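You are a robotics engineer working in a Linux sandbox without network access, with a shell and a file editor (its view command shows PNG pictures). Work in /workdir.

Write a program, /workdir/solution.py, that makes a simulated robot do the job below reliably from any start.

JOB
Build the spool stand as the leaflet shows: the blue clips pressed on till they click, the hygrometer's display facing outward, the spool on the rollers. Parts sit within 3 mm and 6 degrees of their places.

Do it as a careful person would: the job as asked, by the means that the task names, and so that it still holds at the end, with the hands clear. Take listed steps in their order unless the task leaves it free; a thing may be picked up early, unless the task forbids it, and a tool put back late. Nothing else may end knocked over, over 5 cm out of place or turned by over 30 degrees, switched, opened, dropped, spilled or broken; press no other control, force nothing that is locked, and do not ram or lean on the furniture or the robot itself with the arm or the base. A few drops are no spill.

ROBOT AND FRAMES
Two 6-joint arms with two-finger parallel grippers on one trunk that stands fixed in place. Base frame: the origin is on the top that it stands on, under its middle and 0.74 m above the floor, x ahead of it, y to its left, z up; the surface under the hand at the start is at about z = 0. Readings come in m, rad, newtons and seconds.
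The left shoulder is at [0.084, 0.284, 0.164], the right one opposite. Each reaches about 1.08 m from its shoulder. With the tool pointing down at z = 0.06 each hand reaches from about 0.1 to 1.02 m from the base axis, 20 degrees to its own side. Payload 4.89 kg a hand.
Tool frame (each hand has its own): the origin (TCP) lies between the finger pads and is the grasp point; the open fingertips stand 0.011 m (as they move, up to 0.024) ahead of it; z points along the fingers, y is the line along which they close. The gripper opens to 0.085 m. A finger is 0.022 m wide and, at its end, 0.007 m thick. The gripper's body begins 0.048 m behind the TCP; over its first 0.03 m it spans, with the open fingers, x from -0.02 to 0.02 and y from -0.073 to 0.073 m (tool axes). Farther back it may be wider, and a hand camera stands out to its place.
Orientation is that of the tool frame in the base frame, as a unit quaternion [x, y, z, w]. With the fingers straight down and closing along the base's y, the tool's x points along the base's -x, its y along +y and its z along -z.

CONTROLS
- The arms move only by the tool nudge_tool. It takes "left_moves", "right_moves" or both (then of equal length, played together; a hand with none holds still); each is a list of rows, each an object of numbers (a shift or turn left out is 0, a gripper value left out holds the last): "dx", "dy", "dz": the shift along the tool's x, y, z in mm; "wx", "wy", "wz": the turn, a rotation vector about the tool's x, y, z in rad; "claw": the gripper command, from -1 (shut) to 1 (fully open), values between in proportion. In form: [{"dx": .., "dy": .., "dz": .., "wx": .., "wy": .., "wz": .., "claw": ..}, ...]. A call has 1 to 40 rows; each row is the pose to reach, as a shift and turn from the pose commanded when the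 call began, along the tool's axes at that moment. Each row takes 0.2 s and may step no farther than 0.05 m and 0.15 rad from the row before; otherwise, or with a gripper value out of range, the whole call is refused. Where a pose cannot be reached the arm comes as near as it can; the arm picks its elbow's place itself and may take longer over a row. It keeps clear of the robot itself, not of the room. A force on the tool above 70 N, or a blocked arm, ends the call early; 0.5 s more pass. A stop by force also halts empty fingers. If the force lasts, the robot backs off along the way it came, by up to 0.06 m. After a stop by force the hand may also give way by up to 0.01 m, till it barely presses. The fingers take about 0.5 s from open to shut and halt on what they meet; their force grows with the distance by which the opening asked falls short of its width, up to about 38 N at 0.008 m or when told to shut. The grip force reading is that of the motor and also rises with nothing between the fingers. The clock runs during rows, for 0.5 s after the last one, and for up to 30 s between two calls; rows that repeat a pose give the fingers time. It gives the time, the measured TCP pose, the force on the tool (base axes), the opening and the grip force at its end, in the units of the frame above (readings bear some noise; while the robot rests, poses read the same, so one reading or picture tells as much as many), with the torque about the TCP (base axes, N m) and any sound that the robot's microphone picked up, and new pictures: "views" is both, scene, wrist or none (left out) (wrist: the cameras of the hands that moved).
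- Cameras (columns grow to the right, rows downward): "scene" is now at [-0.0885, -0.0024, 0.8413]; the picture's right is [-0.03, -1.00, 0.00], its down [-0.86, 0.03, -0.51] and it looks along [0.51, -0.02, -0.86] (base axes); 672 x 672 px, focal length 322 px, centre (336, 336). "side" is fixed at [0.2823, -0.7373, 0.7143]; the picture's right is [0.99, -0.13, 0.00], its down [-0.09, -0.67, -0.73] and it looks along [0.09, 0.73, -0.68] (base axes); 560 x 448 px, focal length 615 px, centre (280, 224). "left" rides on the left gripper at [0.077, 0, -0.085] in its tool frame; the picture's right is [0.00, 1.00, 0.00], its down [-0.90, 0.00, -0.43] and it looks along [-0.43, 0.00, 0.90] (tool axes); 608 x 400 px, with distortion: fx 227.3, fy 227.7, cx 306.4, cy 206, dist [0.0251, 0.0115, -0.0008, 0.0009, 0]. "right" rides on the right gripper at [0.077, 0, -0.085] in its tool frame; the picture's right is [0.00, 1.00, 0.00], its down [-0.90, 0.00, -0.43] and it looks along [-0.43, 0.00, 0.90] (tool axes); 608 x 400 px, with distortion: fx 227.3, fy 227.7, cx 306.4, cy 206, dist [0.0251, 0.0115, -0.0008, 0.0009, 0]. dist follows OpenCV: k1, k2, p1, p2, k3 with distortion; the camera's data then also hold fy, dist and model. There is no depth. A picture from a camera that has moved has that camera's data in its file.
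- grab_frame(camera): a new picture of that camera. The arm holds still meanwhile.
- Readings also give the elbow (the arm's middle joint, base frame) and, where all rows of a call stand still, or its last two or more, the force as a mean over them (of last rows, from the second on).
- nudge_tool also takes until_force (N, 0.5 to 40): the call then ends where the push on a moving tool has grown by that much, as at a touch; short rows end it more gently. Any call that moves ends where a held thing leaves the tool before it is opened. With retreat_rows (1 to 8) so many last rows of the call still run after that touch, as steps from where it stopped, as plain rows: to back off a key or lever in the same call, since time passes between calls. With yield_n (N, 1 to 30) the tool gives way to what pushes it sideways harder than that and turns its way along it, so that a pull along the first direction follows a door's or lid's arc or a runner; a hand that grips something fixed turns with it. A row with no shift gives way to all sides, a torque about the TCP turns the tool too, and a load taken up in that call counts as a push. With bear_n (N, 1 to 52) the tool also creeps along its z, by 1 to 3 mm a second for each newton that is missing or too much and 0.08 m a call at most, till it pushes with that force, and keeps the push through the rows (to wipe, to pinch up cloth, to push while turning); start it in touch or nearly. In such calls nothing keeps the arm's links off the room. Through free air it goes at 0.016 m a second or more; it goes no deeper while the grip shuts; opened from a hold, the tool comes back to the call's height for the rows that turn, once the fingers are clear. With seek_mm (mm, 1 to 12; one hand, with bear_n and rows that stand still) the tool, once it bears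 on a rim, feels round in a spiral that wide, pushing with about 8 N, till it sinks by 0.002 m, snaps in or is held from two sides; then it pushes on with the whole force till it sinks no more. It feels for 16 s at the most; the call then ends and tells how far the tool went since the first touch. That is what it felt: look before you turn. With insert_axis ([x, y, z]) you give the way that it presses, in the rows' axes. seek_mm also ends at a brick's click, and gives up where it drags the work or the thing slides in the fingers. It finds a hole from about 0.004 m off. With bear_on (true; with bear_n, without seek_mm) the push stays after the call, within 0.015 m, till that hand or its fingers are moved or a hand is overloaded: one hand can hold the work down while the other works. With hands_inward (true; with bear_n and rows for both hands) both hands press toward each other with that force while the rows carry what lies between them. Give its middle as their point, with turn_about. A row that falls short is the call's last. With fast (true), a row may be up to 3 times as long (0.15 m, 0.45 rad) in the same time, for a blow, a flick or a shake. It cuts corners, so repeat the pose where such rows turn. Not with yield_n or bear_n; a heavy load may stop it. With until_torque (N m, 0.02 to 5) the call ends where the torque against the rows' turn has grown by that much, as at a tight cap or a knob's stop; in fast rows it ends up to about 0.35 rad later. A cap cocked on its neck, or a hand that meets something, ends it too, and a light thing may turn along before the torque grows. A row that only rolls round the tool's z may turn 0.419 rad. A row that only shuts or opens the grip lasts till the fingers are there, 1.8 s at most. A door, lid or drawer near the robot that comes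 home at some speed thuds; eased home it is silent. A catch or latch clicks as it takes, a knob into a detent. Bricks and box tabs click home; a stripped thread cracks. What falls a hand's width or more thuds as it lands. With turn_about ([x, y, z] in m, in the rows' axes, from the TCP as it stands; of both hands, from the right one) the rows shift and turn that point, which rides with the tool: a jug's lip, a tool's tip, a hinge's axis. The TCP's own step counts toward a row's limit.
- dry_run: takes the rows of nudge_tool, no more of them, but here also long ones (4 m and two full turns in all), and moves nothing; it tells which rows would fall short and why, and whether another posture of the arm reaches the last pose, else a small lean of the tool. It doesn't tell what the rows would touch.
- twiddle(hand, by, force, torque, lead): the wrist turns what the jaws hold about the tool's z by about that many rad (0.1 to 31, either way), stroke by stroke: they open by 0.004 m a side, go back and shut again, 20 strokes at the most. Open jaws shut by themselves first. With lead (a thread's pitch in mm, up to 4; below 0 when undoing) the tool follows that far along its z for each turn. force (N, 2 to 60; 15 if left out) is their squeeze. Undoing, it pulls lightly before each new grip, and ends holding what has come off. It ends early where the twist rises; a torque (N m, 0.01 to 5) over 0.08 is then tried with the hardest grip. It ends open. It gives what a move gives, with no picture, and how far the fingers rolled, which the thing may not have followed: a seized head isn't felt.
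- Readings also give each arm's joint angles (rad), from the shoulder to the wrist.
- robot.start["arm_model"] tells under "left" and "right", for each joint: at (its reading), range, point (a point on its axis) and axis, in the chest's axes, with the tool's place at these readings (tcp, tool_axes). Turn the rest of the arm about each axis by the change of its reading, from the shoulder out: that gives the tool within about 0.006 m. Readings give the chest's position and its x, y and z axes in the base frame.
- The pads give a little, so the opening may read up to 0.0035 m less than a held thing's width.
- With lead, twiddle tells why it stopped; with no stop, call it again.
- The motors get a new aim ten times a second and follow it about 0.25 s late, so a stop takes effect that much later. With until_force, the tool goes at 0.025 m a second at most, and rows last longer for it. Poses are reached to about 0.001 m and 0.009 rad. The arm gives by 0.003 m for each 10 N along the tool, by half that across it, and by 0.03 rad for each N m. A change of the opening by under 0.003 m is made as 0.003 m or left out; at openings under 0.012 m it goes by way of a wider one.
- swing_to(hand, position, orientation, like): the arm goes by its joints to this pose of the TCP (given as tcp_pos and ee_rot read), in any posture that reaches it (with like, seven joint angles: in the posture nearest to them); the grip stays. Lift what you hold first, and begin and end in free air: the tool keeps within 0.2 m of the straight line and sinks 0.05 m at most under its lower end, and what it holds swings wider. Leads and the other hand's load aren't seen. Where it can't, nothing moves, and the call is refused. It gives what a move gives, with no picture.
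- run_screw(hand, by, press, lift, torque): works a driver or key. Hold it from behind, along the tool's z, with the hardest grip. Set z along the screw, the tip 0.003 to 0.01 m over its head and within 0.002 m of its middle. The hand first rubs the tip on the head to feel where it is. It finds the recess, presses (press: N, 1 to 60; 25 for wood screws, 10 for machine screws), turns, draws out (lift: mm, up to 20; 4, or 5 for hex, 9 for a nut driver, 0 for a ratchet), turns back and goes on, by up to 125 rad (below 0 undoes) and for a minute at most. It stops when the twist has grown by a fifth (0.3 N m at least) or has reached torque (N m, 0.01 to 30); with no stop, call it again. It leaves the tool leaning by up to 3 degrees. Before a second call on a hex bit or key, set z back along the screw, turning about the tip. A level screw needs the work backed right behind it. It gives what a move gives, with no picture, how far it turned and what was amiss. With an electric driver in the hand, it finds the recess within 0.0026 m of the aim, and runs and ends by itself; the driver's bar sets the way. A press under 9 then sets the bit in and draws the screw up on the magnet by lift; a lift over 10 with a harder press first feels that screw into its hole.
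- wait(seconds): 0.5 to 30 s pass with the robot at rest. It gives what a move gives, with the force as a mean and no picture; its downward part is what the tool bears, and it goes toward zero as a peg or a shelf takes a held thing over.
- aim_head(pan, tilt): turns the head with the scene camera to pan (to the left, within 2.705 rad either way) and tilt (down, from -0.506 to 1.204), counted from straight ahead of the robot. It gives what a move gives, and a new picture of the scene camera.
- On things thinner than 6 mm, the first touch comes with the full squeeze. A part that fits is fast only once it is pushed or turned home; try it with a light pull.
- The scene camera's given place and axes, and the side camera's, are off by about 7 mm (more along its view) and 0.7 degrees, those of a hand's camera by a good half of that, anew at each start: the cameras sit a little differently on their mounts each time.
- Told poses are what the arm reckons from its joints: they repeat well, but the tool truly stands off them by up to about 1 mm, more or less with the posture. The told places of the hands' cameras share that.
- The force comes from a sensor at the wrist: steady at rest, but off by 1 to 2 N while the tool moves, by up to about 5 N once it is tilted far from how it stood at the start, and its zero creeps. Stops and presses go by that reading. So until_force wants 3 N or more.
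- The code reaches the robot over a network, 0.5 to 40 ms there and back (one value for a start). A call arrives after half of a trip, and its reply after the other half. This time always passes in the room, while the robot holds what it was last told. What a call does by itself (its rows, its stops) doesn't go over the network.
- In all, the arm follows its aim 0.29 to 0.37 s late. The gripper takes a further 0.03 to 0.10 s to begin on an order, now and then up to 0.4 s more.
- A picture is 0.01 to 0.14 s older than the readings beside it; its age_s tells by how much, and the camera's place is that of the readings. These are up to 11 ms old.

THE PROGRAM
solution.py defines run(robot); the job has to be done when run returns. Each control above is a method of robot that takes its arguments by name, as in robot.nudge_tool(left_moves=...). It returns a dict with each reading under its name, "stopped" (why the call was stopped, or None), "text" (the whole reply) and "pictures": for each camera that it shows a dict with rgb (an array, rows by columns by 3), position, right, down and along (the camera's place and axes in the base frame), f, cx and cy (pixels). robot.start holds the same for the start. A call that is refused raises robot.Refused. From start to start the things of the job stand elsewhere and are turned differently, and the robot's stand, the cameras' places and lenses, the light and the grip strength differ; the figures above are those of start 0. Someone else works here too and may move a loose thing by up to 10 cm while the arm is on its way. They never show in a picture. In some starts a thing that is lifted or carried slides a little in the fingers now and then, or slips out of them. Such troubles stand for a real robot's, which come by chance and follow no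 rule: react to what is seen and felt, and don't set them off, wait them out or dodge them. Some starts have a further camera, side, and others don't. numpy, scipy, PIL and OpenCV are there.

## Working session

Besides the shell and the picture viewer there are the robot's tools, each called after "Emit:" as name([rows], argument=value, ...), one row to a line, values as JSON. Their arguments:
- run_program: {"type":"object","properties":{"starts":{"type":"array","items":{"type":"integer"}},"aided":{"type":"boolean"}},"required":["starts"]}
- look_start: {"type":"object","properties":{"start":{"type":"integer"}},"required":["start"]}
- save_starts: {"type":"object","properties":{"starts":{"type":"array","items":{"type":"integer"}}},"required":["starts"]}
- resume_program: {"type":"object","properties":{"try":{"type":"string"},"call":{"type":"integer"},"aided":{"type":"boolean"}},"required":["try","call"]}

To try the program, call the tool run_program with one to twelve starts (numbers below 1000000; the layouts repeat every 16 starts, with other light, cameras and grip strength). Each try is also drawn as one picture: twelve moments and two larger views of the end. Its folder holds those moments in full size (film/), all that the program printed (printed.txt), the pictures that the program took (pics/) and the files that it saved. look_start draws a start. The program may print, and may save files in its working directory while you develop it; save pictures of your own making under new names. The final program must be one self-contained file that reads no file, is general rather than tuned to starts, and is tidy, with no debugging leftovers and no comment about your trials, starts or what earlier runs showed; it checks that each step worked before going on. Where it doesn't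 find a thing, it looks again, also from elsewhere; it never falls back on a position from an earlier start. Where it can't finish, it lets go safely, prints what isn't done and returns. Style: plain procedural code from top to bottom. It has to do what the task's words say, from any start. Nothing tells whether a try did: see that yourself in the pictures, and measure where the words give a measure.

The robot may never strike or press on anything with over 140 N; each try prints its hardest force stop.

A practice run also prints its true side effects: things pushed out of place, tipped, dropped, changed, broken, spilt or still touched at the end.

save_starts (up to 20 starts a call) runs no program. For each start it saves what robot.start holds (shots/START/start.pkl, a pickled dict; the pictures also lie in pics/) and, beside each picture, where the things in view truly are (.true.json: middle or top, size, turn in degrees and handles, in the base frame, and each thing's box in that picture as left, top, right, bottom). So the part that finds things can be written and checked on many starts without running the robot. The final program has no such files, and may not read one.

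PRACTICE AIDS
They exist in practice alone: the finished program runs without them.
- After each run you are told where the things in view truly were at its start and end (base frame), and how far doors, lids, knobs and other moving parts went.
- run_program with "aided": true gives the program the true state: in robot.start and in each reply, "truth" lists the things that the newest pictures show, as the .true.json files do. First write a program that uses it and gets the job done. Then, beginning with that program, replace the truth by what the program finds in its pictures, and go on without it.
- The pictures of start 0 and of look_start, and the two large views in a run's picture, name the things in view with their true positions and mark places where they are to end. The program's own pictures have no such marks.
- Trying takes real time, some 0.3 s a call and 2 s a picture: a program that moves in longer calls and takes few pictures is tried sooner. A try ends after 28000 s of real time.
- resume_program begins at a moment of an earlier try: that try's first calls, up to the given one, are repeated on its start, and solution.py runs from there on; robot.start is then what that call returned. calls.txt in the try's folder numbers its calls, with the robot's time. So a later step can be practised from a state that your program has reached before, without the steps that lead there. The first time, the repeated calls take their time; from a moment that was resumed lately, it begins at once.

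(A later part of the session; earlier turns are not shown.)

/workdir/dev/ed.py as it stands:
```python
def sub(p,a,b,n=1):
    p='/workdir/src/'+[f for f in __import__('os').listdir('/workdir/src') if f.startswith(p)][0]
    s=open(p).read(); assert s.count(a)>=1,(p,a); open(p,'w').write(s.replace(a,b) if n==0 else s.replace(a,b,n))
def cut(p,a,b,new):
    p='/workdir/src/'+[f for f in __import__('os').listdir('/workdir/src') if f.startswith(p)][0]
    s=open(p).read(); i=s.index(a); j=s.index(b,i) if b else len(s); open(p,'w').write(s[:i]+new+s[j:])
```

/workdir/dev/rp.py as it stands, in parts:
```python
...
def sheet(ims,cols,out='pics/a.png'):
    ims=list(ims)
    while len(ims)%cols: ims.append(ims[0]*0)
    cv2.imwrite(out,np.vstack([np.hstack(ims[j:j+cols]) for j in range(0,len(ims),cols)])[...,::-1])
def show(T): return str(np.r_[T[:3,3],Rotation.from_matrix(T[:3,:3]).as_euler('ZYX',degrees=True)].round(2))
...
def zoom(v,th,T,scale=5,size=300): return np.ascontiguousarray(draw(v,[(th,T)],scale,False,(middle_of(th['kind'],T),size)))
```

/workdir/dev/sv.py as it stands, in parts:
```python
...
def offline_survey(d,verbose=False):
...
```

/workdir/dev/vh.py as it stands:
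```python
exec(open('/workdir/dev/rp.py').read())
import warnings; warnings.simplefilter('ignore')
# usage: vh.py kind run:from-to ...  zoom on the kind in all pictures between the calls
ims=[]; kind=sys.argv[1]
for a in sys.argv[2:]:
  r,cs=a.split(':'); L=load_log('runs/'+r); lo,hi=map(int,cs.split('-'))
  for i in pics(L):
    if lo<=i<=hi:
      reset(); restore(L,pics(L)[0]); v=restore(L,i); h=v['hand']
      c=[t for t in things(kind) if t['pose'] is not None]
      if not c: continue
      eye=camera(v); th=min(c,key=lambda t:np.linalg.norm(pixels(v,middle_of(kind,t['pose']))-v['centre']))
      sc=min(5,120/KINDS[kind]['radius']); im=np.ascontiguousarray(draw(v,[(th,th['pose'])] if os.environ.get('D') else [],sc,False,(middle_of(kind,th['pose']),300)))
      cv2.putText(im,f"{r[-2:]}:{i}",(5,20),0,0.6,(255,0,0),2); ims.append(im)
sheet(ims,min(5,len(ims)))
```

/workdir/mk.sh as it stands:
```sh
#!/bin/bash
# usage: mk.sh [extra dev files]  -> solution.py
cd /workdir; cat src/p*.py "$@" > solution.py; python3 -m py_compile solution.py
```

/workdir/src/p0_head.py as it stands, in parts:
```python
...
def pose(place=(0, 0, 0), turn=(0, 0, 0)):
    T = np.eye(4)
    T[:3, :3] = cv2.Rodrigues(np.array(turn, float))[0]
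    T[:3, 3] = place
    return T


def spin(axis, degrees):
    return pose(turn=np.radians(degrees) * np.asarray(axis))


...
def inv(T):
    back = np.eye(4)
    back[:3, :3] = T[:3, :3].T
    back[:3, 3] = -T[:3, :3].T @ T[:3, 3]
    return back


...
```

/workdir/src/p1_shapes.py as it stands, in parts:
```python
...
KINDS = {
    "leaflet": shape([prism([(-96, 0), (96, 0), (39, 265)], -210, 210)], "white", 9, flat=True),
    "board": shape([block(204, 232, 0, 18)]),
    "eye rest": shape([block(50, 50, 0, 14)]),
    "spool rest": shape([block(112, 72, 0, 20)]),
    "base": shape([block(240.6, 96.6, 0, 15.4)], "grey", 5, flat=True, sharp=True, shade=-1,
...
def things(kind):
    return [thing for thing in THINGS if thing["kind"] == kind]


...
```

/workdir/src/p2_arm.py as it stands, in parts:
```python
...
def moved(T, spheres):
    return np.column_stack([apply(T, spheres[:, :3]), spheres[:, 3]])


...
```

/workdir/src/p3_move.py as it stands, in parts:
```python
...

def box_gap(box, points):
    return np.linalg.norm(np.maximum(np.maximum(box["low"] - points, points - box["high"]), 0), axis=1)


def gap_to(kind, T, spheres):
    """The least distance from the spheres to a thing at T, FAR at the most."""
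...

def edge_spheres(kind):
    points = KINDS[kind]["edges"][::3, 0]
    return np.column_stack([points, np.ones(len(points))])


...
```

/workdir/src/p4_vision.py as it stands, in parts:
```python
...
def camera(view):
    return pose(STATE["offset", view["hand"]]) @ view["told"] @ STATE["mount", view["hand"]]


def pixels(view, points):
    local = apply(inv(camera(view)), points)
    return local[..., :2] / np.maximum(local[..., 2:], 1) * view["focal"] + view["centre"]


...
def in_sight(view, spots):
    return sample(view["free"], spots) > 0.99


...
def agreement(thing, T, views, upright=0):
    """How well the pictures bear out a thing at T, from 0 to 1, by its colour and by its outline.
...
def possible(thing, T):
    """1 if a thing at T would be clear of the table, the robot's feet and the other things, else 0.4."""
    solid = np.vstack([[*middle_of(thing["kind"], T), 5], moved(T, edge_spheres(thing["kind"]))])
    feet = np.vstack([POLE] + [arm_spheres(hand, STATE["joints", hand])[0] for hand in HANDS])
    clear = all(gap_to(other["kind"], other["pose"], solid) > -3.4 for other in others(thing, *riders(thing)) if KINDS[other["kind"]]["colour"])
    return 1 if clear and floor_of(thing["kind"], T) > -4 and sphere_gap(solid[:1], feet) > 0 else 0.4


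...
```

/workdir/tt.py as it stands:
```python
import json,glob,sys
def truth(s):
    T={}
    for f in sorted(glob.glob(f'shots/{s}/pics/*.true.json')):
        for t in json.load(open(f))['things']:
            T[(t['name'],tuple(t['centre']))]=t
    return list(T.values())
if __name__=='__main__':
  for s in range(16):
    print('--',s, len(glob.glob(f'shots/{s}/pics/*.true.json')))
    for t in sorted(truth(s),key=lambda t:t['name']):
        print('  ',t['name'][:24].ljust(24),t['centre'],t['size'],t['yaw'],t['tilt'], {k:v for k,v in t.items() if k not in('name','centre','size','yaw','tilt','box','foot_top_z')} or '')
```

```bash
cd /workdir; python3 - <<'E'
exec(open('/workdir/dev/ed.py').read())
sub('p3','''def box_gap(box, points):
    return np.linalg.norm(np.maximum(np.maximum(box["low"] - points, points - box["high"]), 0), axis=1)
''','''def box_gap(box, points):
    """The points' distances from a box, below 0 inside it."""
    out = np.maximum(box["low"] - points, points - box["high"])
    return np.linalg.norm(np.maximum(out, 0), axis=1) + np.minimum(out.max(1), 0)
''')
E
python3 dev/sv.py -v runs/018_start3 2>&1 | cut -c1-200 | grep "best hyg\|best cl\|best fr\|best ro\|best eye"; python3 dev/pl.py 0 1 2 5 7 9 2>&1 | cut -c1-220;  ./mk.sh dev/wrap.py
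```

```text
   best frame 5 [464.33 255.02   4.35 -90.07  -0.     0.  ] 0.65
   best frame 5 [418.29 254.99   4.01 -89.94  -0.     0.  ] 0.73
   best frame 5 [464.33 255.02   4.35 -90.07  -0.     0.  ] 0.65
   best roller 5 [350.36  10.72  25.7  100.1    0.     0.  ] 0.17
   best roller 2 [ 564.72 -650.27   12.    -89.41    0.      0.  ] 0.29
   best roller 5 [346.67 214.34  25.81  90.05  -0.    -0.  ] 0.71
   best roller 5 [350.36  10.72  25.7  100.1    0.     0.  ] 0.17
   best roller 2 [ 564.72 -650.27   12.    -89.41    0.      0.  ] 0.29
   best roller 5 [347.41 294.53  24.72 -90.45   0.    -0.  ] 0.74
   best clip 5 [470.51  52.68   5.75   7.73  -0.    90.  ] 0.71
   best clip 5 [250.71  59.76   5.75 -81.69  -0.    90.  ] 0.7
   best clip 5 [556.5  251.78   5.75 130.78   0.    90.  ] 0.54
   best clip 4 [180.84 132.01   5.75 -32.9   -0.    90.  ] 0.69
   best clip 5 [556.5  251.78   5.75 130.78   0.    90.  ] 0.54
   best hygrometer 5 [ 275.38 -335.34   -0.01  146.26    0.     -0.  ] 0.59
   best hygrometer 5 [319.03 -85.17  -0.    92.92   0.     0.  ] 0.52
   best hygrometer 5 [297.63  36.76 -20.66  95.65   4.93   6.16] 0.11
   best hygrometer 5 [376.8   18.09   0.   -85.11  -0.     0.  ] 0.12
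   best hygrometer 5 [ 335.45  111.3     0.   -175.33    0.     -0.  ] 0.23
   best eye 5 [ 334.11 -248.41    4.83  -14.4     0.      0.  ] 0.66
   best eye 5 [246.23 -88.09   6.17 -53.94   0.     0.  ] 0.02
0 17 fra:l/4/0 fra:l/4/0 rol:r/9/0 rol:r/10/0 cli:l/67/38 cli:l/67/38 cli:l/68/38 cli:l/67/38 pod:l/3/0 hyg:r/6/0 eye:r/6/10 spo:r/4/0
1 16 fra:l/4/0 fra:l/4/0 rol:l/10/0 rol:l/10/0 cli:l/71/30 cli:r/68/38 cli:r/67/38 cli:l/68/38 pod:r/18/20 hyg:r/3/0 eye:r/4/0 spo:l/4/0
2 19 fra:l/4/0 fra:l/4/0 rol:r/10/0 rol:l/10/0 cli:l/71/30 cli:l/68/38 cli:r/71/38 cli:r1/76/38 pod:r/4/0 hyg:r/5/0 eye:r/11/10 spo:r/4/0
5 32 fra:l/4/0 fra:l/4/0 rol:r/10/0 rol:r/10/0 cli:DETOURl/34/0 cli:r/67/38 cli:DETOURl/29/20 cli:DETOURr1/19/0 pod:r/4/0 hyg:r/7/10 eye:r/12/20 spo:r/4/0
7 17 fra:l/4/0 fra:l/4/0 rol:l/10/0 rol:l/10/0 cli:l/68/38 cli:DETOURr/10/0 cli:l/67/38 cli:r/67/38 pod:l/9/10 hyg:l/4/0 eye:l1/12/0 spo:l/4/0
9 24 fra:r/4/0 fra:r/4/0 rol:r/10/0 rol:r/10/0 cli:r/68/38 cli:DETOURr1/27/0 cli:r/67/38 cli:r/68/38 pod:l/3/0 hyg:r/5/0 eye:r/12/10 spo:r/4/0
```

```bash
cd /workdir; cat > dev/t1.py <<'E'
__name__='x'; exec(open('/workdir/dev/sv.py').read())
import warnings; warnings.simplefilter('ignore')
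offline_survey('runs/018_start3'); th=things('hygrometer')[0]; T=pose((319.03,-85.17,0))@spin(Z,92.92); b=things('base')[0]
print(show(inv(b['pose'])@T),possible(th,T),gap_to('base',b['pose'],moved(T,edge_spheres('hygrometer'))),agreement(th,T,ALL[-5:]))
V=sorted([v for v in ALL if in_sight(v,pixels(v,T[:3,3]))],key=lambda v:np.linalg.norm(camera(v)[:3,3]-T[:3,3]))[:5]
print([round(agreement(th,T,[v]),2) for v in V]); sheet([zoom(v,th,T,3) for v in V],5)
E
python3 dev/t1.py
```

```text
[ 92.05 -29.96   0.   178.32  -0.     0.  ] 1 -2.47665170754361 0.07884582764210453
[np.float64(0.25), np.float64(0.04), np.float64(0.01), np.float64(0.05), np.float64(0.14)]
```

View /workdir/pics/a.png

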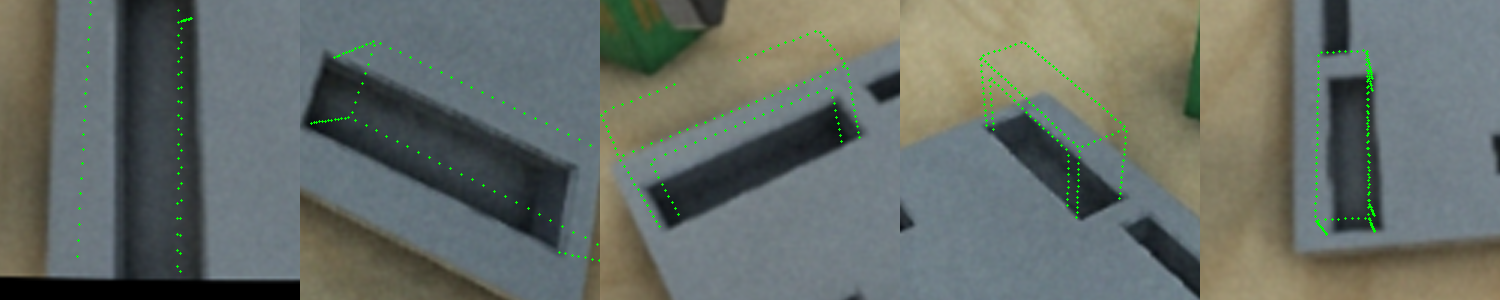

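```bash
cd /workdir; python3 - <<'E'
exec(open('/workdir/dev/ed.py').read())
sub('p3','''def edge_spheres(kind):
    points = KINDS[kind]["edges"][::3, 0]
''','''def skin_spheres(kind):
    points = np.vstack([KINDS[kind]["edges"][::4, 0], KINDS[kind]["faces"][::3, 0]])
''')
sub('p3','edge_spheres','skin_spheres',0); sub('p4','edge_spheres','skin_spheres',0)
E
python3 dev/sv.py -v runs/018_start3 2>&1 | cut -c1-200 | grep "best hyg";  ./mk.sh dev/wrap.py
```

```text
   best hygrometer 5 [ 275.38 -335.34   -0.01  146.26    0.     -0.  ] 0.59
   best hygrometer 5 [319.03 -85.17  -0.    92.92   0.     0.  ] 0.21
   best hygrometer 5 [297.63  36.76 -20.66  95.65   4.93   6.16] 0.11
   best hygrometer 5 [376.8   18.09   0.   -85.11  -0.     0.  ] 0.12
   best hygrometer 5 [ 335.45  111.3     0.   -175.33    0.     -0.  ] 0.09
```

Emit:
run_program(starts=[6,7,8,9,10,11], aided=true)

```text
start 6: the program ran to its end; ended at 960 s after 576 calls; force stops 0; side effects: none; picture: runs/020_start6/film.png
truly, at the start (base frame, m): stand base middle [0.389, -0.082, 0.008], turned -179.0 degrees; orange side frame middle [0.407, 0.12, 0.033], turned -90.0 degrees; white roller middle [0.337, 0.159, 0.026], turned -90.0 degrees; orange side frame middle [0.453, 0.12, 0.033], turned -90.0 degrees; white roller middle [0.337, 0.079, 0.026], turned -90.0 degrees; green desiccant pod middle [0.167, -0.306, 0.022], turned 91.0 degrees; black hygrometer middle [0.389, -0.205, 0.019], turned -172.0 degrees; yellow filament eye middle [0.277, -0.498, 0.04], turned -91.0 degrees; small sample spool middle [0.337, -0.354, 0.084], turned -80.0 degrees; blue axle clip middle [0.5, 0.031, 0.006], turned -129.0 degrees; blue axle clip middle [0.13, 0.187, 0.006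], turned 43.0 degrees; blue axle clip middle [0.13, 0.283, 0.006], turned -25.0 degrees; blue axle clip middle [0.629, 0.118, 0.006], turned -171.0 degrees; leaflet middle [0.644, -0.131, 0.133], turned -85.0 degrees; spool rest middle [0.337, -0.352, 0.01], turned -80.0 degrees; parts board middle [0.355, 0.12, 0.009], turned -90.0 degrees
truly, at the end (base frame, m): stand base middle [0.39, -0.082, 0.008], turned -179.0 degrees; orange side frame middle [0.39, -0.116, 0.033], turned -179.0 degrees; white roller middle [0.43, -0.082, 0.048], turned -179.0 degrees; orange side frame middle [0.389, -0.049, 0.033], turned -179.0 degrees; white roller middle [0.349, -0.083, 0.048], turned -179.0 degrees; green desiccant pod middle [0.485, -0.08, 0.028], turned 2.0 degrees; black hygrometer middle [0.298, -0.055, 0.025], turned -179.0 degrees; yellow filament eye middle [0.294, -0.108, 0.04], turned 1.0 degrees; small sample spool middle [0.389, -0.082, 0.116], turned 1.0 degrees; blue axle clip middle [0.35, -0.117, 0.063], turned -179.0 degrees; blue axle clip middle [0.43, -0.115, 0.063], turned 1.0 degrees; blue axle clip middle [0.349, -0.049, 0.063], turned 1.0 degrees; blue axle clip middle [0.429, -0.048, 0.063], turned -179.0 degrees; new hot end middle [0.338, 0.92, 0.029], turned -90.0 degrees; spare part rest middle [0.34, 0.92, 0.011], turned -90.0 degrees; guide rest middle [0.277, -0.498, 0.007], turned -91.0 degrees
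Trying again: the clip left the fingers
Trying again: there is no way to the pod
Trying again: there is no way to the pod
The spool stand is built.

start 7: the program ran to its end; ended at 869 s after 499 calls; force stops 0; side effects: none; picture: runs/020_start7/film.png
truly, at the start (base frame, m): stand base middle [0.337, -0.044, 0.008], turned -166.0 degrees; orange side frame middle [0.416, 0.226, 0.033], turned -95.0 degrees; white roller middle [0.349, 0.272, 0.026], turned -95.0 degrees; orange side frame middle [0.461, 0.222, 0.033], turned -95.0 degrees; white roller middle [0.342, 0.192, 0.026], turned -95.0 degrees; green desiccant pod middle [0.163, -0.247, 0.022], turned 128.0 degrees; black hygrometer middle [0.476, -0.3, 0.019], turned -124.0 degrees; yellow filament eye middle [0.239, -0.436, 0.04], turned -105.0 degrees; small sample spool middle [0.367, -0.287, 0.084], turned -116.0 degrees; blue axle clip middle [0.324, 0.085, 0.006], turned 141.0 degrees; blue axle clip middle [0.164, 0.013, 0.006], turned 39.0 degrees; blue axle clip middle [0.181, -0.125, 0.006], turned 81.0 degrees; blue axle clip middle [0.475, -0.188, 0.006], turned -89.0 degrees; leaflet middle [0.647, -0.089, 0.133], turned -94.0 degrees; spool rest middle [0.368, -0.285, 0.01], turned -116.0 degrees; parts board middle [0.364, 0.231, 0.009], turned -95.0 degrees
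truly, at the end (base frame, m): stand base middle [0.337, -0.045, 0.008], turned -166.0 degrees; orange side frame middle [0.346, -0.078, 0.033], turned -166.0 degrees; white roller middle [0.377, -0.035, 0.048], turned -166.0 degrees; orange side frame middle [0.329, -0.012, 0.033], turned -166.0 degrees; white roller middle [0.299, -0.055, 0.048], turned -166.0 degrees; green desiccant pod middle [0.431, -0.021, 0.028], turned -166.0 degrees; black hygrometer middle [0.242, -0.038, 0.025], turned -166.0 degrees; yellow filament eye middle [0.25, -0.091, 0.04], turned 13.0 degrees; small sample spool middle [0.338, -0.045, 0.116], turned -166.0 degrees; blue axle clip middle [0.291, -0.021, 0.063], turned 14.0 degrees; blue axle clip middle [0.368, -0.002, 0.063], turned 14.0 degrees; blue axle clip middle [0.307, -0.088, 0.063], turned 14.0 degrees; blue axle clip middle [0.385, -0.068, 0.063], turned 14.0 degrees
The spool stand is built.

start 8: the program ran to its end; ended at 1281 s after 800 calls; force stops 0; side effects: none; picture: runs/020_start8/film.png
truly, at the start (base frame, m): stand base middle [0.361, -0.083, 0.008], turned -147.0 degrees; orange side frame middle [0.388, 0.213, 0.033], turned -91.0 degrees; white roller middle [0.318, 0.253, 0.026], turned -91.0 degrees; orange side frame middle [0.434, 0.212, 0.033], turned -91.0 degrees; white roller middle [0.317, 0.173, 0.026], turned -91.0 degrees; green desiccant pod middle [0.262, -0.309, 0.022], turned -153.0 degrees; black hygrometer middle [0.424, -0.437, 0.019], turned 9.0 degrees; yellow filament eye middle [0.234, -0.46, 0.04], turned -69.0 degrees; small sample spool middle [0.446, -0.315, 0.084], turned -79.0 degrees; blue axle clip middle [0.513, 0.146, 0.006],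 turned 16.0 degrees; blue axle clip middle [0.139, 0.142, 0.006], turned 117.0 degrees; blue axle clip middle [0.282, 0.368, 0.006], turned -111.0 degrees; blue axle clip middle [0.148, -0.03, 0.006], turned -38.0 degrees; spool rest middle [0.445, -0.313, 0.01], turned -79.0 degrees; leaflet middle [0.639, -0.099, 0.133], turned -91.0 degrees; parts board middle [0.336, 0.214, 0.009], turned -91.0 degrees
truly, at the end (base frame, m): stand base middle [0.36, -0.083, 0.008], turned -147.0 degrees; orange side frame middle [0.378, -0.111, 0.033], turned -147.0 degrees; white roller middle [0.394, -0.06, 0.048], turned -147.0 degrees; orange side frame middle [0.342, -0.054, 0.033], turned -147.0 degrees; white roller middle [0.326, -0.104, 0.048], turned -148.0 degrees; green desiccant pod middle [0.441, -0.031, 0.028], turned -147.0 degrees; black hygrometer middle [0.268, -0.106, 0.025], turned -148.0 degrees; yellow filament eye middle [0.293, -0.155, 0.04], turned -147.0 degrees; small sample spool middle [0.36, -0.083, 0.117], turned 33.0 degrees; blue axle clip middle [0.412, -0.09, 0.063], turned 33.0 degrees; blue axle clip middle [0.308, -0.076, 0.063], turned 34.0 degrees; blue axle clip middle [0.375, -0.032, 0.063], turned 30.0 degrees; blue axle clip middle [0.345, -0.133, 0.063], turned 34.0 degrees; guide rest middle [0.234, -0.46, 0.007], turned -69.0 degrees
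Trying again: the clip left the fingers
Trying again: the clip left the fingers
Trying again: the hygrometer is not held as it seems
Trying again: the eye does not go into its place
The spool stand is built.

start 9: the program ran to its end; ended at 1715 s after 1075 calls; force stops 0; side effects: none; picture: runs/020_start9/film.png
truly, at the start (base frame, m): stand base middle [0.38, -0.045, 0.008], turned 146.0 degrees; orange side frame middle [0.417, 0.205, 0.033], turned -90.0 degrees; white roller middle [0.347, 0.244, 0.026], turned -90.0 degrees; orange side frame middle [0.463, 0.205, 0.033], turned -90.0 degrees; white roller middle [0.347, 0.164, 0.026], turned -90.0 degrees; green desiccant pod middle [0.178, -0.18, 0.022], turned -53.0 degrees; black hygrometer middle [0.348, -0.294, 0.019], turned -32.0 degrees; yellow filament eye middle [0.23, -0.381, 0.04], turned -54.0 degrees; small sample spool middle [0.451, -0.315, 0.084], turned -106.0 degrees; blue axle clip middle [0.594, 0.094, 0.006], turned 128.0 degrees; blue axle clip middle [0.13, 0.198, 0.006], turned 74.0 degrees; blue axle clip middle [0.098, 0.026, 0.006], turned 65.0 degrees; blue axle clip middle [0.179, -0.03, 0.006], turned 58.0 degrees; leaflet middle [0.642, -0.18, 0.133], turned -87.0 degrees; spool rest middle [0.452, -0.314, 0.01], turned -106.0 degrees; parts board middle [0.365, 0.205, 0.009], turned -90.0 degrees
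truly, at the end (base frame, m): stand base middle [0.381, -0.045, 0.008], turned 146.0 degrees; orange side frame middle [0.362, -0.073, 0.033], turned -34.0 degrees; orange side frame middle [0.4, -0.017, 0.033], turned -34.0 degrees; white roller middle [0.348, -0.022, 0.048], turned -34.0 degrees; green desiccant pod middle [0.46, -0.099, 0.028], turned -34.0 degrees; black hygrometer middle [0.322, 0.031, 0.025], turned 146.0 degrees; yellow filament eye middle [0.288, -0.011, 0.04], turned -34.0 degrees; small sample spool middle [0.381, -0.044, 0.116], turned -34.0 degrees; blue axle clip middle [0.433, -0.039, 0.063], turned -34.0 degrees; blue axle clip middle [0.367, 0.005, 0.063], turned 146.0 degrees; blue axle clip middle [0.395, -0.096, 0.063], turned -34.0 degrees; blue axle clip middle [0.329, -0.051, 0.063], turned -34.0 degrees
Trying again: the clip left the fingers
Trying again: the clip left the fingers
Trying again: the hygrometer does not go into its place
Trying again: the hygrometer does not go into its place
Trying again: the hygrometer does not go into its place
Trying again: the hygrometer does not go into its place
Trying again: there is no way to the eye
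The spool stand is built.

start 10: the program ran to its end; ended at 867 s after 494 calls; force stops 0; side effects: none; picture: runs/020_start10/film.png
truly, at the start (base frame, m): stand base middle [0.27, -0.11, 0.008], turned -168.0 degrees; orange side frame middle [0.389, 0.245, 0.033], turned -94.0 degrees; white roller middle [0.321, 0.289, 0.026], turned -94.0 degrees; orange side frame middle [0.435, 0.242, 0.033], turned -94.0 degrees; white roller middle [0.316, 0.209, 0.026], turned -94.0 degrees; green desiccant pod middle [0.204, -0.243, 0.022], turned 44.0 degrees; black hygrometer middle [0.2, -0.365, 0.019], turned 161.0 degrees; yellow filament eye middle [0.319, -0.325, 0.04], turned -61.0 degrees; small sample spool middle [0.429, -0.281, 0.084], turned -111.0 degrees; blue axle clip middle [0.283, 0.083, 0.006], turned 156.0 degrees; blue axle clip middle [0.349, 0.078, 0.006], turned 96.0 degrees; blue axle clip middle [0.196, 0.027, 0.006], turned 66.0 degrees; blue axle clip middle [0.471, 0.102, 0.006], turned 125.0 degrees; leaflet middle [0.643, 0.002, 0.133], turned -89.0 degrees; spool rest middle [0.429, -0.279, 0.01], turned -111.0 degrees; parts board middle [0.337, 0.249, 0.009], turned -94.0 degrees
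truly, at the end (base frame, m): stand base middle [0.269, -0.109, 0.008], turned -168.0 degrees; orange side frame middle [0.277, -0.142, 0.033], turned -168.0 degrees; white roller middle [0.309, -0.102, 0.048], turned -168.0 degrees; orange side frame middle [0.263, -0.076, 0.033], turned -168.0 degrees; white roller middle [0.23, -0.118, 0.048], turned -168.0 degrees; green desiccant pod middle [0.363, -0.089, 0.028], turned 12.0 degrees; black hygrometer middle [0.174, -0.098, 0.025], turned -168.0 degrees; yellow filament eye middle [0.18, -0.152, 0.04], turned 11.0 degrees; small sample spool middle [0.27, -0.11, 0.116], turned 12.0 degrees; blue axle clip middle [0.224, -0.084, 0.063], turned 12.0 degrees; blue axle clip middle [0.316, -0.134, 0.063], turned 12.0 degrees; blue axle clip middle [0.237, -0.15, 0.063], turned 12.0 degrees; blue axle clip middle [0.302, -0.068, 0.063], turned 12.0 degrees
The spool stand is built.

start 11: the program ran to its end; ended at 808 s after 463 calls; force stops 0; side effects: none; picture: runs/020_start11/film.png
truly, at the start (base frame, m): stand base middle [0.249, -0.104, 0.008], turned -19.0 degrees; orange side frame middle [0.425, 0.232, 0.033], turned -90.0 degrees; white roller middle [0.355, 0.271, 0.026], turned -90.0 degrees; orange side frame middle [0.471, 0.232, 0.033], turned -90.0 degrees; white roller middle [0.355, 0.191, 0.026], turned -90.0 degrees; green desiccant pod middle [0.194, 0.071, 0.022], turned 20.0 degrees; black hygrometer middle [0.312, -0.246, 0.019], turned 41.0 degrees; yellow filament eye middle [0.214, -0.385, 0.04], turned -59.0 degrees; small sample spool middle [0.467, -0.334, 0.084], turned -81.0 degrees; blue axle clip middle [0.072, 0.061, 0.006], turned 103.0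 degrees; blue axle clip middle [0.447, 0.055, 0.006], turned -13.0 degrees; blue axle clip middle [0.237, 0.159, 0.006], turned -89.0 degrees; blue axle clip middle [0.62, 0.173, 0.006], turned -103.0 degrees; spool rest middle [0.467, -0.332, 0.01], turned -81.0 degrees; leaflet middle [0.643, -0.077, 0.133], turned -90.0 degrees; parts board middle [0.373, 0.232, 0.009], turned -90.0 degrees
truly, at the end (base frame, m): stand base middle [0.249, -0.104, 0.008], turned -19.0 degrees; orange side frame middle [0.26, -0.072, 0.033], turned 161.0 degrees; white roller middle [0.211, -0.091, 0.048], turned 161.0 degrees; orange side frame middle [0.238, -0.136, 0.033], turned 161.0 degrees; white roller middle [0.288, -0.118, 0.048], turned 161.0 degrees; green desiccant pod middle [0.158, -0.073, 0.028], turned -19.0 degrees; black hygrometer middle [0.326, -0.162, 0.025], turned -18.0 degrees; yellow filament eye middle [0.348, -0.112, 0.04], turned -19.0 degrees; small sample spool middle [0.249, -0.104, 0.116], turned -19.0 degrees; blue axle clip middle [0.223, -0.059, 0.063], turned -19.0 degrees; blue axle clip middle [0.298, -0.085, 0.063], turned -19.0 degrees; blue axle clip middle [0.276, -0.149, 0.063], turned -19.0 degrees; blue axle clip middle [0.201, -0.123, 0.063], turned -19.0 degrees
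Trying again: the fingers met something on the way to the clip
The spool stand is built.
```

```bash
cd /workdir; cat runs/020_start6/printed.txt | head; tail -2 runs/020_start6/calls.txt | cut -c1-200; cat > dev/sm.sh <<'E'
#!/bin/bash
# one-line summaries of dev.txt
for d in "$@"; do echo -n "$d: "; grep -v "   best" $d/dev.txt | awk '/lower 3.5/{n++; printf "%s ",$4} /lower 10/{printf "(%s) ",$4} /in hand SLID/{printf "SLID@%s ",$1} /seated/{printf "%s=%s%s | ",substr($3,1,4),$5,($4=="True"?"":"NO")} /lower 4 /{printf "p%s | ", $4} /TROUBLE/{printf "\n   T@%s %s %s %s %s %s; ",$1,$4,$5,$6,$7,$8} /^[0-9]* detour/{printf "D "} /gone\? .* True/{printf "GONE-%s ",$3}'; echo; done
E
chmod +x dev/sm.sh; dev/sm.sh runs/020_*
```

```text
Trying again: the clip left the fingers
Trying again: there is no way to the pod
Trying again: there is no way to the pod
The spool stand is built.
575 952.5 s dry_run
576 960.0 s nudge_tool
runs/020_start10: -0.2 fram=0.91 | 9.1 8.5 9.0 8.8 8.7 9.0 8.9 8.7 -0.1 fram=0.93 | -0.2 roll=0.76 | -0.3 roll=0.78 | 5.8 1.8 clip=0.8 | p0.7 | 1.9 clip=0.82 | p1.0 | 1.7 clip=0.81 | p0.9 | D 0.2 1.7 clip=0.73 | p0.9 | 8.3 -0.4 pod=0.72 | 9.7 9.5 8.9 9.4 9.8 9.1 9.7 9.7 8.4 9.6 8.5 9.6 9.7 -0.3 hygr=0.81 | -0.5 eye=0.76 | 0.2 spoo=0.87 | 
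runs/020_start11: -0.2 fram=0.92 | 0.3 fram=0.94 | -0.0 roll=0.79 | 0.2 roll=0.79 | 1.9 clip=0.8 | p0.2 | 1.7 clip=0.7 | p0.1 | 2.5 (2.4) clip=0.89 | p0.7 | D 
   T@283 fingers met something on the; D 2.0 0.5 clip=0.89 | p-0.0 | -0.5 pod=0.87 | 9.0 -0.2 hygr=0.84 | 9.4 0.8 eye=0.84 | 0.2 spoo=0.93 | 
runs/020_start6: 0.3 fram=0.91 | 12.2 3.7 (3.7) fram=0.9 | -0.3 roll=0.84 | -0.5 roll=0.86 | GONE-clip 1.2 clip=0.89 | p0.8 | 
   T@268 clip left the fingers 0.9; 1.3 clip=0.86 | p0.6 | 5.7 1.9 clip=0.73 | p0.6 | 0.5 clip=0.93 | p0.8 | 
   T@419 is no way to the; 
   T@451 is no way to the; 9.4 9.7 -0.0 pod=0.85 | 9.4 0.2 hygr=0.82 | 8.4 8.3 8.3 9.6 9.5 -0.4 eye=0.93 | 0.5 spoo=0.87 | 
runs/020_start7: -0.1 fram=0.94 | -0.1 fram=0.94 | -0.4 roll=0.77 | -0.6 roll=0.79 | 6.6 2.0 clip=0.81 | p1.0 | D 0.0 6.6 5.9 5.8 6.9 1.6 clip=0.93 | p1.0 | 7.3 5.7 6.1 6.2 2.0 clip=0.82 | p0.8 | 5.9 2.0 clip=0.8 | p0.8 | -0.0 pod=0.9 | 0.0 hygr=0.87 | 9.1 10.2 9.1 9.3 9.8 9.2 10.1 8.6 0.4 eye=0.9 | 0.0 spoo=0.91 | 
runs/020_start8: 8.8 9.2 9.2 10.0 0.1 fram=0.94 | 9.1 0.1 fram=0.95 | -0.4 roll=0.81 | -0.4 roll=0.86 | GONE-clip 1.0 clip=0.88 | p-0.5 | D 0.1 5.3 5.1 1.3 clip=0.88 | p-0.6 | D 
   T@373 clip left the fingers 0.92; 
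   T@412 clip left the fingers 0.87; 6.3 5.7 1.7 clip=0.88 | p-0.4 | D 2.3 1.3 clip=0.78 | p-0.6 | -0.1 pod=0.72 | SLID@578 13.0 
   T@580 hygrometer is not held as; SLID@590 3.2 SLID@615 9.1 -1.2 hygr=0.8 | 8.9 9.2 9.0 9.6 9.1 8.6 9.5 9.1 SLID@665 11.3 9.2 9.5 9.2 11.2 9.6 9.0 11.0 10.8 SLID@686 11.3 9.8 9.6 10.9 11.1 11.2 9.0 9.9 11.2 SLID@707 11.2 11.0 9.4 10.5 11.0 11.2 9.1 9.8 11.1 
   T@725 eye does not go into; SLID@736 1.1 -0.1 eye=0.92 | -0.2 spoo=0.92 | 
runs/020_start9: 3.0 (3.0) fram=0.94 | -0.1 fram=0.95 | -0.2 roll=0.82 | -0.2 roll=0.81 | 5.7 1.8 clip=0.88 | p0.5 | D 0.3 
   T@281 clip left the fingers 0.74; 5.9 1.7 clip=0.87 | p-0.7 | 1.4 clip=0.86 | p0.7 | 
   T@414 clip left the fingers 0.8; 3.0 (2.6) clip=0.77 | p0.4 | -0.1 pod=0.78 | 9.6 10.1 10.2 10.2 10.0 10.1 10.1 10.0 9.5 10.0 10.0 9.9 10.1 9.8 10.1 9.9 10.2 10.2 10.1 10.1 10.0 8.7 10.1 10.0 9.9 10.1 9.4 10.2 9.9 9.1 9.9 10.3 
   T@592 hygrometer does not go into; 9.9 10.1 10.1 10.0 10.0 10.1 9.7 10.0 10.0 10.0 10.2 10.0 9.8 9.9 9.8 10.2 9.9 9.8 9.9 9.8 10.1 9.6 9.9 9.9 9.6 9.8 9.7 9.9 10.1 9.8 9.9 10.3 
   T@676 hygrometer does not go into; 2.1 10.5 10.2 10.3 10.3 10.3 10.1 10.3 10.2 9.4 10.2 10.2 10.2 10.0 8.7 10.2 10.2 9.7 10.1 9.6 10.1 10.2 8.8 10.0 10.3 10.2 10.2 9.2 10.2 10.2 9.1 10.1 10.2 
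   T@781 hygrometer does not go into; 10.1 10.0 9.9 10.1 10.2 10.0 10.0 10.1 10.0 10.2 10.2 10.1 10.1 10.2 10.1 10.1 10.2 10.1 10.1 10.2 10.1 9.4 10.0 10.1 10.2 10.2 9.7 10.1 10.1 9.4 10.1 10.0 
   T@865 hygrometer does not go into; -0.3 0.0 hygr=0.84 | 
   T@994 is no way to the; 9.2 9.1 8.9 9.5 -0.0 eye=0.8 | 2.3 spoo=0.87 | 
```

```bash
cd /workdir; grep -v "   best\|lower" runs/020_start9/dev.txt | awk '$1>495 && $1<1000' | cut -c1-125 | grep -v "inspect base" | head -60;  grep calib runs/020_start9/dev.txt
```

```text
496   in hand  [ 0.3 -0.2  0.5] [ 0.   0.1 -0. ] 0.9 err [ 0.3 -0.  -0.1] y-34.0 t0
496   refit base [380.7 -45.1   0.  145.9   0.    0. ] 0.74 err [ 0.7 -0.1 -0.3] y146.0 t0
501   seated pod True 0.78 err [0.2 0.  0. ] y-34.0 t0
507 inspect hygrometer [ 347.3 -294.5   -0.   -32.4   -0.     0. ] err [-0.7 -0.5 -0. ] y-32.0 t0
507 plan hygrometer ('right', 0, 2, 14, 0)
511   refit hygrometer [ 347.3 -294.6   -0.   -32.4   -0.     0. ] 0.81 err [-0.7 -0.6 -0. ] y-32.0 t0
513   refit hygrometer [ 347.7 -295.2   -0.   -32.2   -0.     0. ] 0.8 err [-0.3 -1.2 -0. ] y-32.0 t0
515   picked gap 14.1
519   in hand  [-0.1 -0.1  0. ] [-0.  0. -0.] 0.43 err [-1.6 -0.3 -0.2] y146.0 t0
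519   refit base [380.4 -46.    0.  145.9   0.    0. ] 0.69 err [-0.6 -1.  -0.3] y146.0 t0
538   in hand  [-0.1 -0.1  0. ] [-0.  0. -0.] 0.42 err [-1.2 -0.1  0.1] y146.0 t0
538   refit base [380.4 -46.1   0.  145.8   0.    0. ] 0.7 err [-0.6 -1.1 -0.3] y146.0 t0
557   in hand  [-0.1 -0.2  0. ] [ 0.  0. -0.] 0.41 err [-1.9 -0.2 -0.2] y146.0 t0
557   refit base [380.2 -46.    0.  145.8   0.    0. ] 0.67 err [-0.8 -1.  -0.3] y146.0 t0
576   in hand  [-0.2  0.1 -0. ] [-0.  0.  0.] 0.4 err [-2.1  0.   0.4] y146.0 t0
576   refit base [380.4 -46.1   0.  145.8   0.    0. ] 0.67 err [-0.6 -1.1 -0.3] y146.0 t0
592 TROUBLE the hygrometer does not go into its place 0.67
603   in hand  [-0.1  0.2 -0. ] [-0.  0.  0.] 0.38 err [-1.4 -0.2 -0.5] y146.0 t0
603   refit base [380.4 -46.2  -0.  145.8   0.    0. ] 0.72 err [-0.6 -1.2 -0.3] y146.0 t0
622   in hand  [-0.1  0.1 -0. ] [-0.  0.  0.] 0.39 err [-1.4  0.6 -0.2] y146.0 t0
622   refit base [380.3 -46.2  -0.  145.8   0.    0. ] 0.69 err [-0.7 -1.2 -0.3] y146.0 t0
641   in hand  [-0.1 -0.   0. ] [-0. -0. -0.] 0.38 err [-2.4  0.7 -0. ] y146.0 t1
641   refit base [380.5 -46.3  -0.  145.8   0.    0. ] 0.69 err [-0.5 -1.3 -0.3] y146.0 t0
660   in hand  [-0.1 -0.2 -0. ] [ 0.  0. -0.] 0.37 err [-2.   1.  -0.4] y146.0 t1
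660   refit base [380.4 -45.7  -0.  145.9   0.    0. ] 0.71 err [-0.6 -0.7 -0.3] y146.0 t0
676 TROUBLE the hygrometer does not go into its place 0.71
686   in hand  [-0.2  0.1 -0. ] [ 0. -0.  0.] 0.41 err [ 1.4 -0.7  1.9] y0.0 t0
696 inspect hygrometer [ 257.5 -179.6    0.    -0.5    0.    -0. ] err [-0.5 -0.6  0. ] y0.0 t0
696 plan hygrometer ('right', 0, 4, 14, 10)
700   refit hygrometer [ 257.8 -179.6    0.    -0.6    0.    -0. ] 0.82 err [-0.2 -0.6  0. ] y0.0 t0
702   refit hygrometer [ 258.8 -179.6    0.     0.1   -0.    -0. ] 0.87 err [ 0.8 -0.6  0. ] y0.0 t0
704   picked gap 14.1
708   in hand  [-0.2 -0.2 -0. ] [ 0.  0. -0.] 0.43 err [-1.6  0.3 -0.2] y146.0 t0
708   refit base [380.3 -45.9  -0.  145.9   0.    0. ] 0.68 err [-0.7 -0.9 -0.3] y146.0 t0
727   in hand  [-0.2 -0.1 -0. ] [ 0.  0. -0.] 0.45 err [-1.4  0.3  0.5] y146.0 t0
727   refit base [380.3 -45.7  -0.  145.9   0.    0. ] 0.67 err [-0.7 -0.7 -0.3] y146.0 t0
746   in hand  [-0.2  0.1 -0. ] [-0.  0.  0.] 0.42 err [-2.4  0.2 -0.3] y146.0 t0
746   refit base [380.1 -45.7  -0.  145.9   0.    0. ] 0.7 err [-0.9 -0.7 -0.3] y146.0 t0
765   in hand  [-0.2  0.  -0. ] [-0.  0. -0.] 0.42 err [-2.2  0.5 -0.2] y146.0 t0
765   refit base [380.1 -45.9  -0.  145.8   0.    0. ] 0.68 err [-0.9 -0.9 -0.3] y146.0 t0
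781 TROUBLE the hygrometer does not go into its place 0.68
792   in hand  [-0.1  0.  -0. ] [-0.  0.  0.] 0.41 err [-2.   0.7 -0.2] y146.0 t0
792   refit base [380.2 -46.1  -0.  146.    0.    0. ] 0.69 err [-0.8 -1.1 -0.3] y146.0 t0
811   in hand  [-0.1  0.1 -0. ] [-0.  0.  0.] 0.42 err [-2.2  0.5  0.4] y146.0 t0
811   refit base [380.1 -46.2  -0.  145.9   0.    0. ] 0.72 err [-0.9 -1.2 -0.3] y146.0 t0
830   in hand  [ 0.1 -0.3  0. ] [ 0.  0. -0.] 0.42 err [-2.6  0.6 -0.1] y146.0 t0
830   refit base [380.4 -46.1  -0.  145.9   0.    0. ] 0.7 err [-0.6 -1.1 -0.3] y146.0 t0
849   in hand  [ 0.  -0.1  0. ] [-0.  0. -0.] 0.42 err [-2.1  0.5 -0.4] y146.0 t0
849   refit base [380.3 -46.1  -0.  145.9   0.    0. ] 0.69 err [-0.7 -1.1 -0.3] y146.0 t0
865 TROUBLE the hygrometer does not go into its place 0.69
875   in hand  [0.  0.2 0.1] [-0. -0.  0.] 0.57 err [ 1.2 -0.8 -0.3] y0.0 t0
885 inspect hygrometer [ 258.6 -179.6   -0.    -0.6   -0.     0. ] err [-0.4 -0.6 -0. ] y0.0 t0
885 plan hygrometer ('right', 0, 4, 14, 0)
888   refit hygrometer [ 258.6 -179.5   -0.    -0.5   -0.     0. ] 0.82 err [-0.4 -0.5 -0. ] y0.0 t0
890   refit hygrometer [ 258.  -179.7   -0.    -0.    -0.     0. ] 0.84 err [-1.  -0.7 -0. ] y0.0 t0
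892   picked gap 14.1
897   in hand  [-0.1 -0.   0. ] [-0.  0. -0.] 0.67 err [-0.2 -1.2 -0.1] y146.0 t0
897   refit base [380.5 -46.3  -0.  146.    0.   -0. ] 0.73 err [-0.5 -1.3 -0.3] y146.0 t0
907   seated hygrometer True 0.84 err [-0.2 -1.6 -0. ] y146.0 t0
913 inspect eye [ 230.  -381.3    5.1 -145.2    0.     0. ] err [-0.  -0.3 -0.9] y-54.0 t0
59 calib right True [ 1.37 -1.13  8.62] [ 0.27 -0.46  0.18] [-0.01  0.07 -1.03] [380.2 -45.6   0.  145.9   0.    0. ]
85 calib left True [-0.22  1.26 -0.24] [ 0.02 -0.31 -0.12] [-0.31 -0.59  0.23] [380.2 -45.5   0.  145.9   0.    0. ]
```

```bash
cd /workdir; D=1 python3 dev/vh.py hygrometer 020_start9:511-519 020_start9:700-708 020_start9:888-897 020_start8:570-578; grep -v "   best\|lower" runs/020_start8/dev.txt | awk '$1>560 && $1<760' | cut -c1-125 | grep -v "inspect base\|refit base" | head -40
```

```text
564 inspect hygrometer [ 424.7 -436.9   -0.     9.2    0.    -0. ] err [ 0.7  0.1 -0. ] y9.0 t0
564 plan hygrometer ('right', 0, 4, 14, 10)
569   refit hygrometer [ 424.7 -437.2    0.     8.8    0.     0. ] 0.81 err [ 0.7 -0.2  0. ] y9.0 t0
571   refit hygrometer [ 424.7 -437.7   -0.     9.1    0.     0. ] 0.88 err [ 0.7 -0.7 -0. ] y9.0 t0
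573   picked gap 14.0
578   in hand SLID [-2.6 -0.2 -0. ] [ 0.   8.5 -0. ] 0.86 err [ 1.7  0.4 -0.5] y-147.0 t0
580 TROUBLE the hygrometer is not held as it seems 0.84
590   in hand SLID [-0.2  0.1 -0.1] [-0. -0.  0.] 0.68 err [ 2.  -2.4 -0.2] y135.0 t9
605 inspect hygrometer [216.3   3.2  -0.  135.2  -0.    0. ] err [ 0.3 -0.8 -0. ] y135.0 t0
605 plan hygrometer ('right', 0, 2, 14, 0)
608   refit hygrometer [216.3   3.3  -0.  135.2  -0.    0. ] 0.89 err [ 0.3 -0.7 -0. ] y135.0 t0
610   refit hygrometer [216.5   3.4  -0.  135.4  -0.    0. ] 0.9 err [ 0.5 -0.6 -0. ] y135.0 t0
612   picked gap 14.0
615   in hand SLID [ 0.  -0.3  7.5] [-0.  -0.9 -0.1] 0.81 err [ 0.8 -0.2 -0.8] y-148.0 t1
627   seated hygrometer True 0.8 err [-0.3 -0.8 -0. ] y-148.0 t0
634 inspect eye [ 234.4 -460.3    5.9   23.6   -0.     0. ] err [ 0.4 -0.3 -0.1] y-69.0 t0
634 plan eye ('right', 0, 15, 12, 20)
639   refit eye [ 234.4 -460.3    5.9   23.5    0.     0. ] 0.92 err [ 0.4 -0.3 -0.1] y-69.0 t0
641   refit eye [ 234.5 -460.5    5.8   22.6   -0.     0. ] 0.88 err [ 0.5 -0.5 -0.2] y-69.0 t0
643   picked gap 13.5
646   in hand  [ 0.   0.1 -0.1] [-0.   0.1 -0. ] 0.72 err [ 0.5 -0.2 -0.6] y31.0 t1
665   in hand SLID [-4.3  0.  -2.8] [ -0.  -11.5   0. ] 0.88 err [-2.2  4.2  1. ] y31.0 t1
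686   in hand SLID [0.1 0.  0.1] [-0. -0. -0.] 0.72 err [-1.9  3.8  0.1] y31.0 t11
707   in hand SLID [0.1 0.1 0.1] [-0.  -0.1 -0. ] 0.82 err [-2.4  3.9  0.3] y31.0 t11
725 TROUBLE the eye does not go into its place 0.81
736   in hand SLID [-0.5 -0.1 -0.3] [ 0.  -0.1  0. ] 0.61 err [ 5.2 -0.  -0.5] y-91.0 t11
746 inspect eye [209.9   0.2  -0.  178.4   0.   -0. ] err [ 0.9 -0.8 -0. ] y-91.0 t0
746 plan eye ('right', 0, 1, 20, 0)
749   refit eye [209.9   0.2  -0.  178.5   0.   -0. ] 0.81 err [ 0.9 -0.8 -0. ] y-91.0 t0
751   refit eye [209.6   0.2  -0.  179.    0.   -0. ] 0.87 err [ 0.6 -0.8 -0. ] y-91.0 t0
753   picked gap 20.0
756   in hand  [-0.3 -0.3 -0.1] [ 0. -0. -0.] 0.94 err [-0.3  0.3  0. ] y-147.0 t0
```

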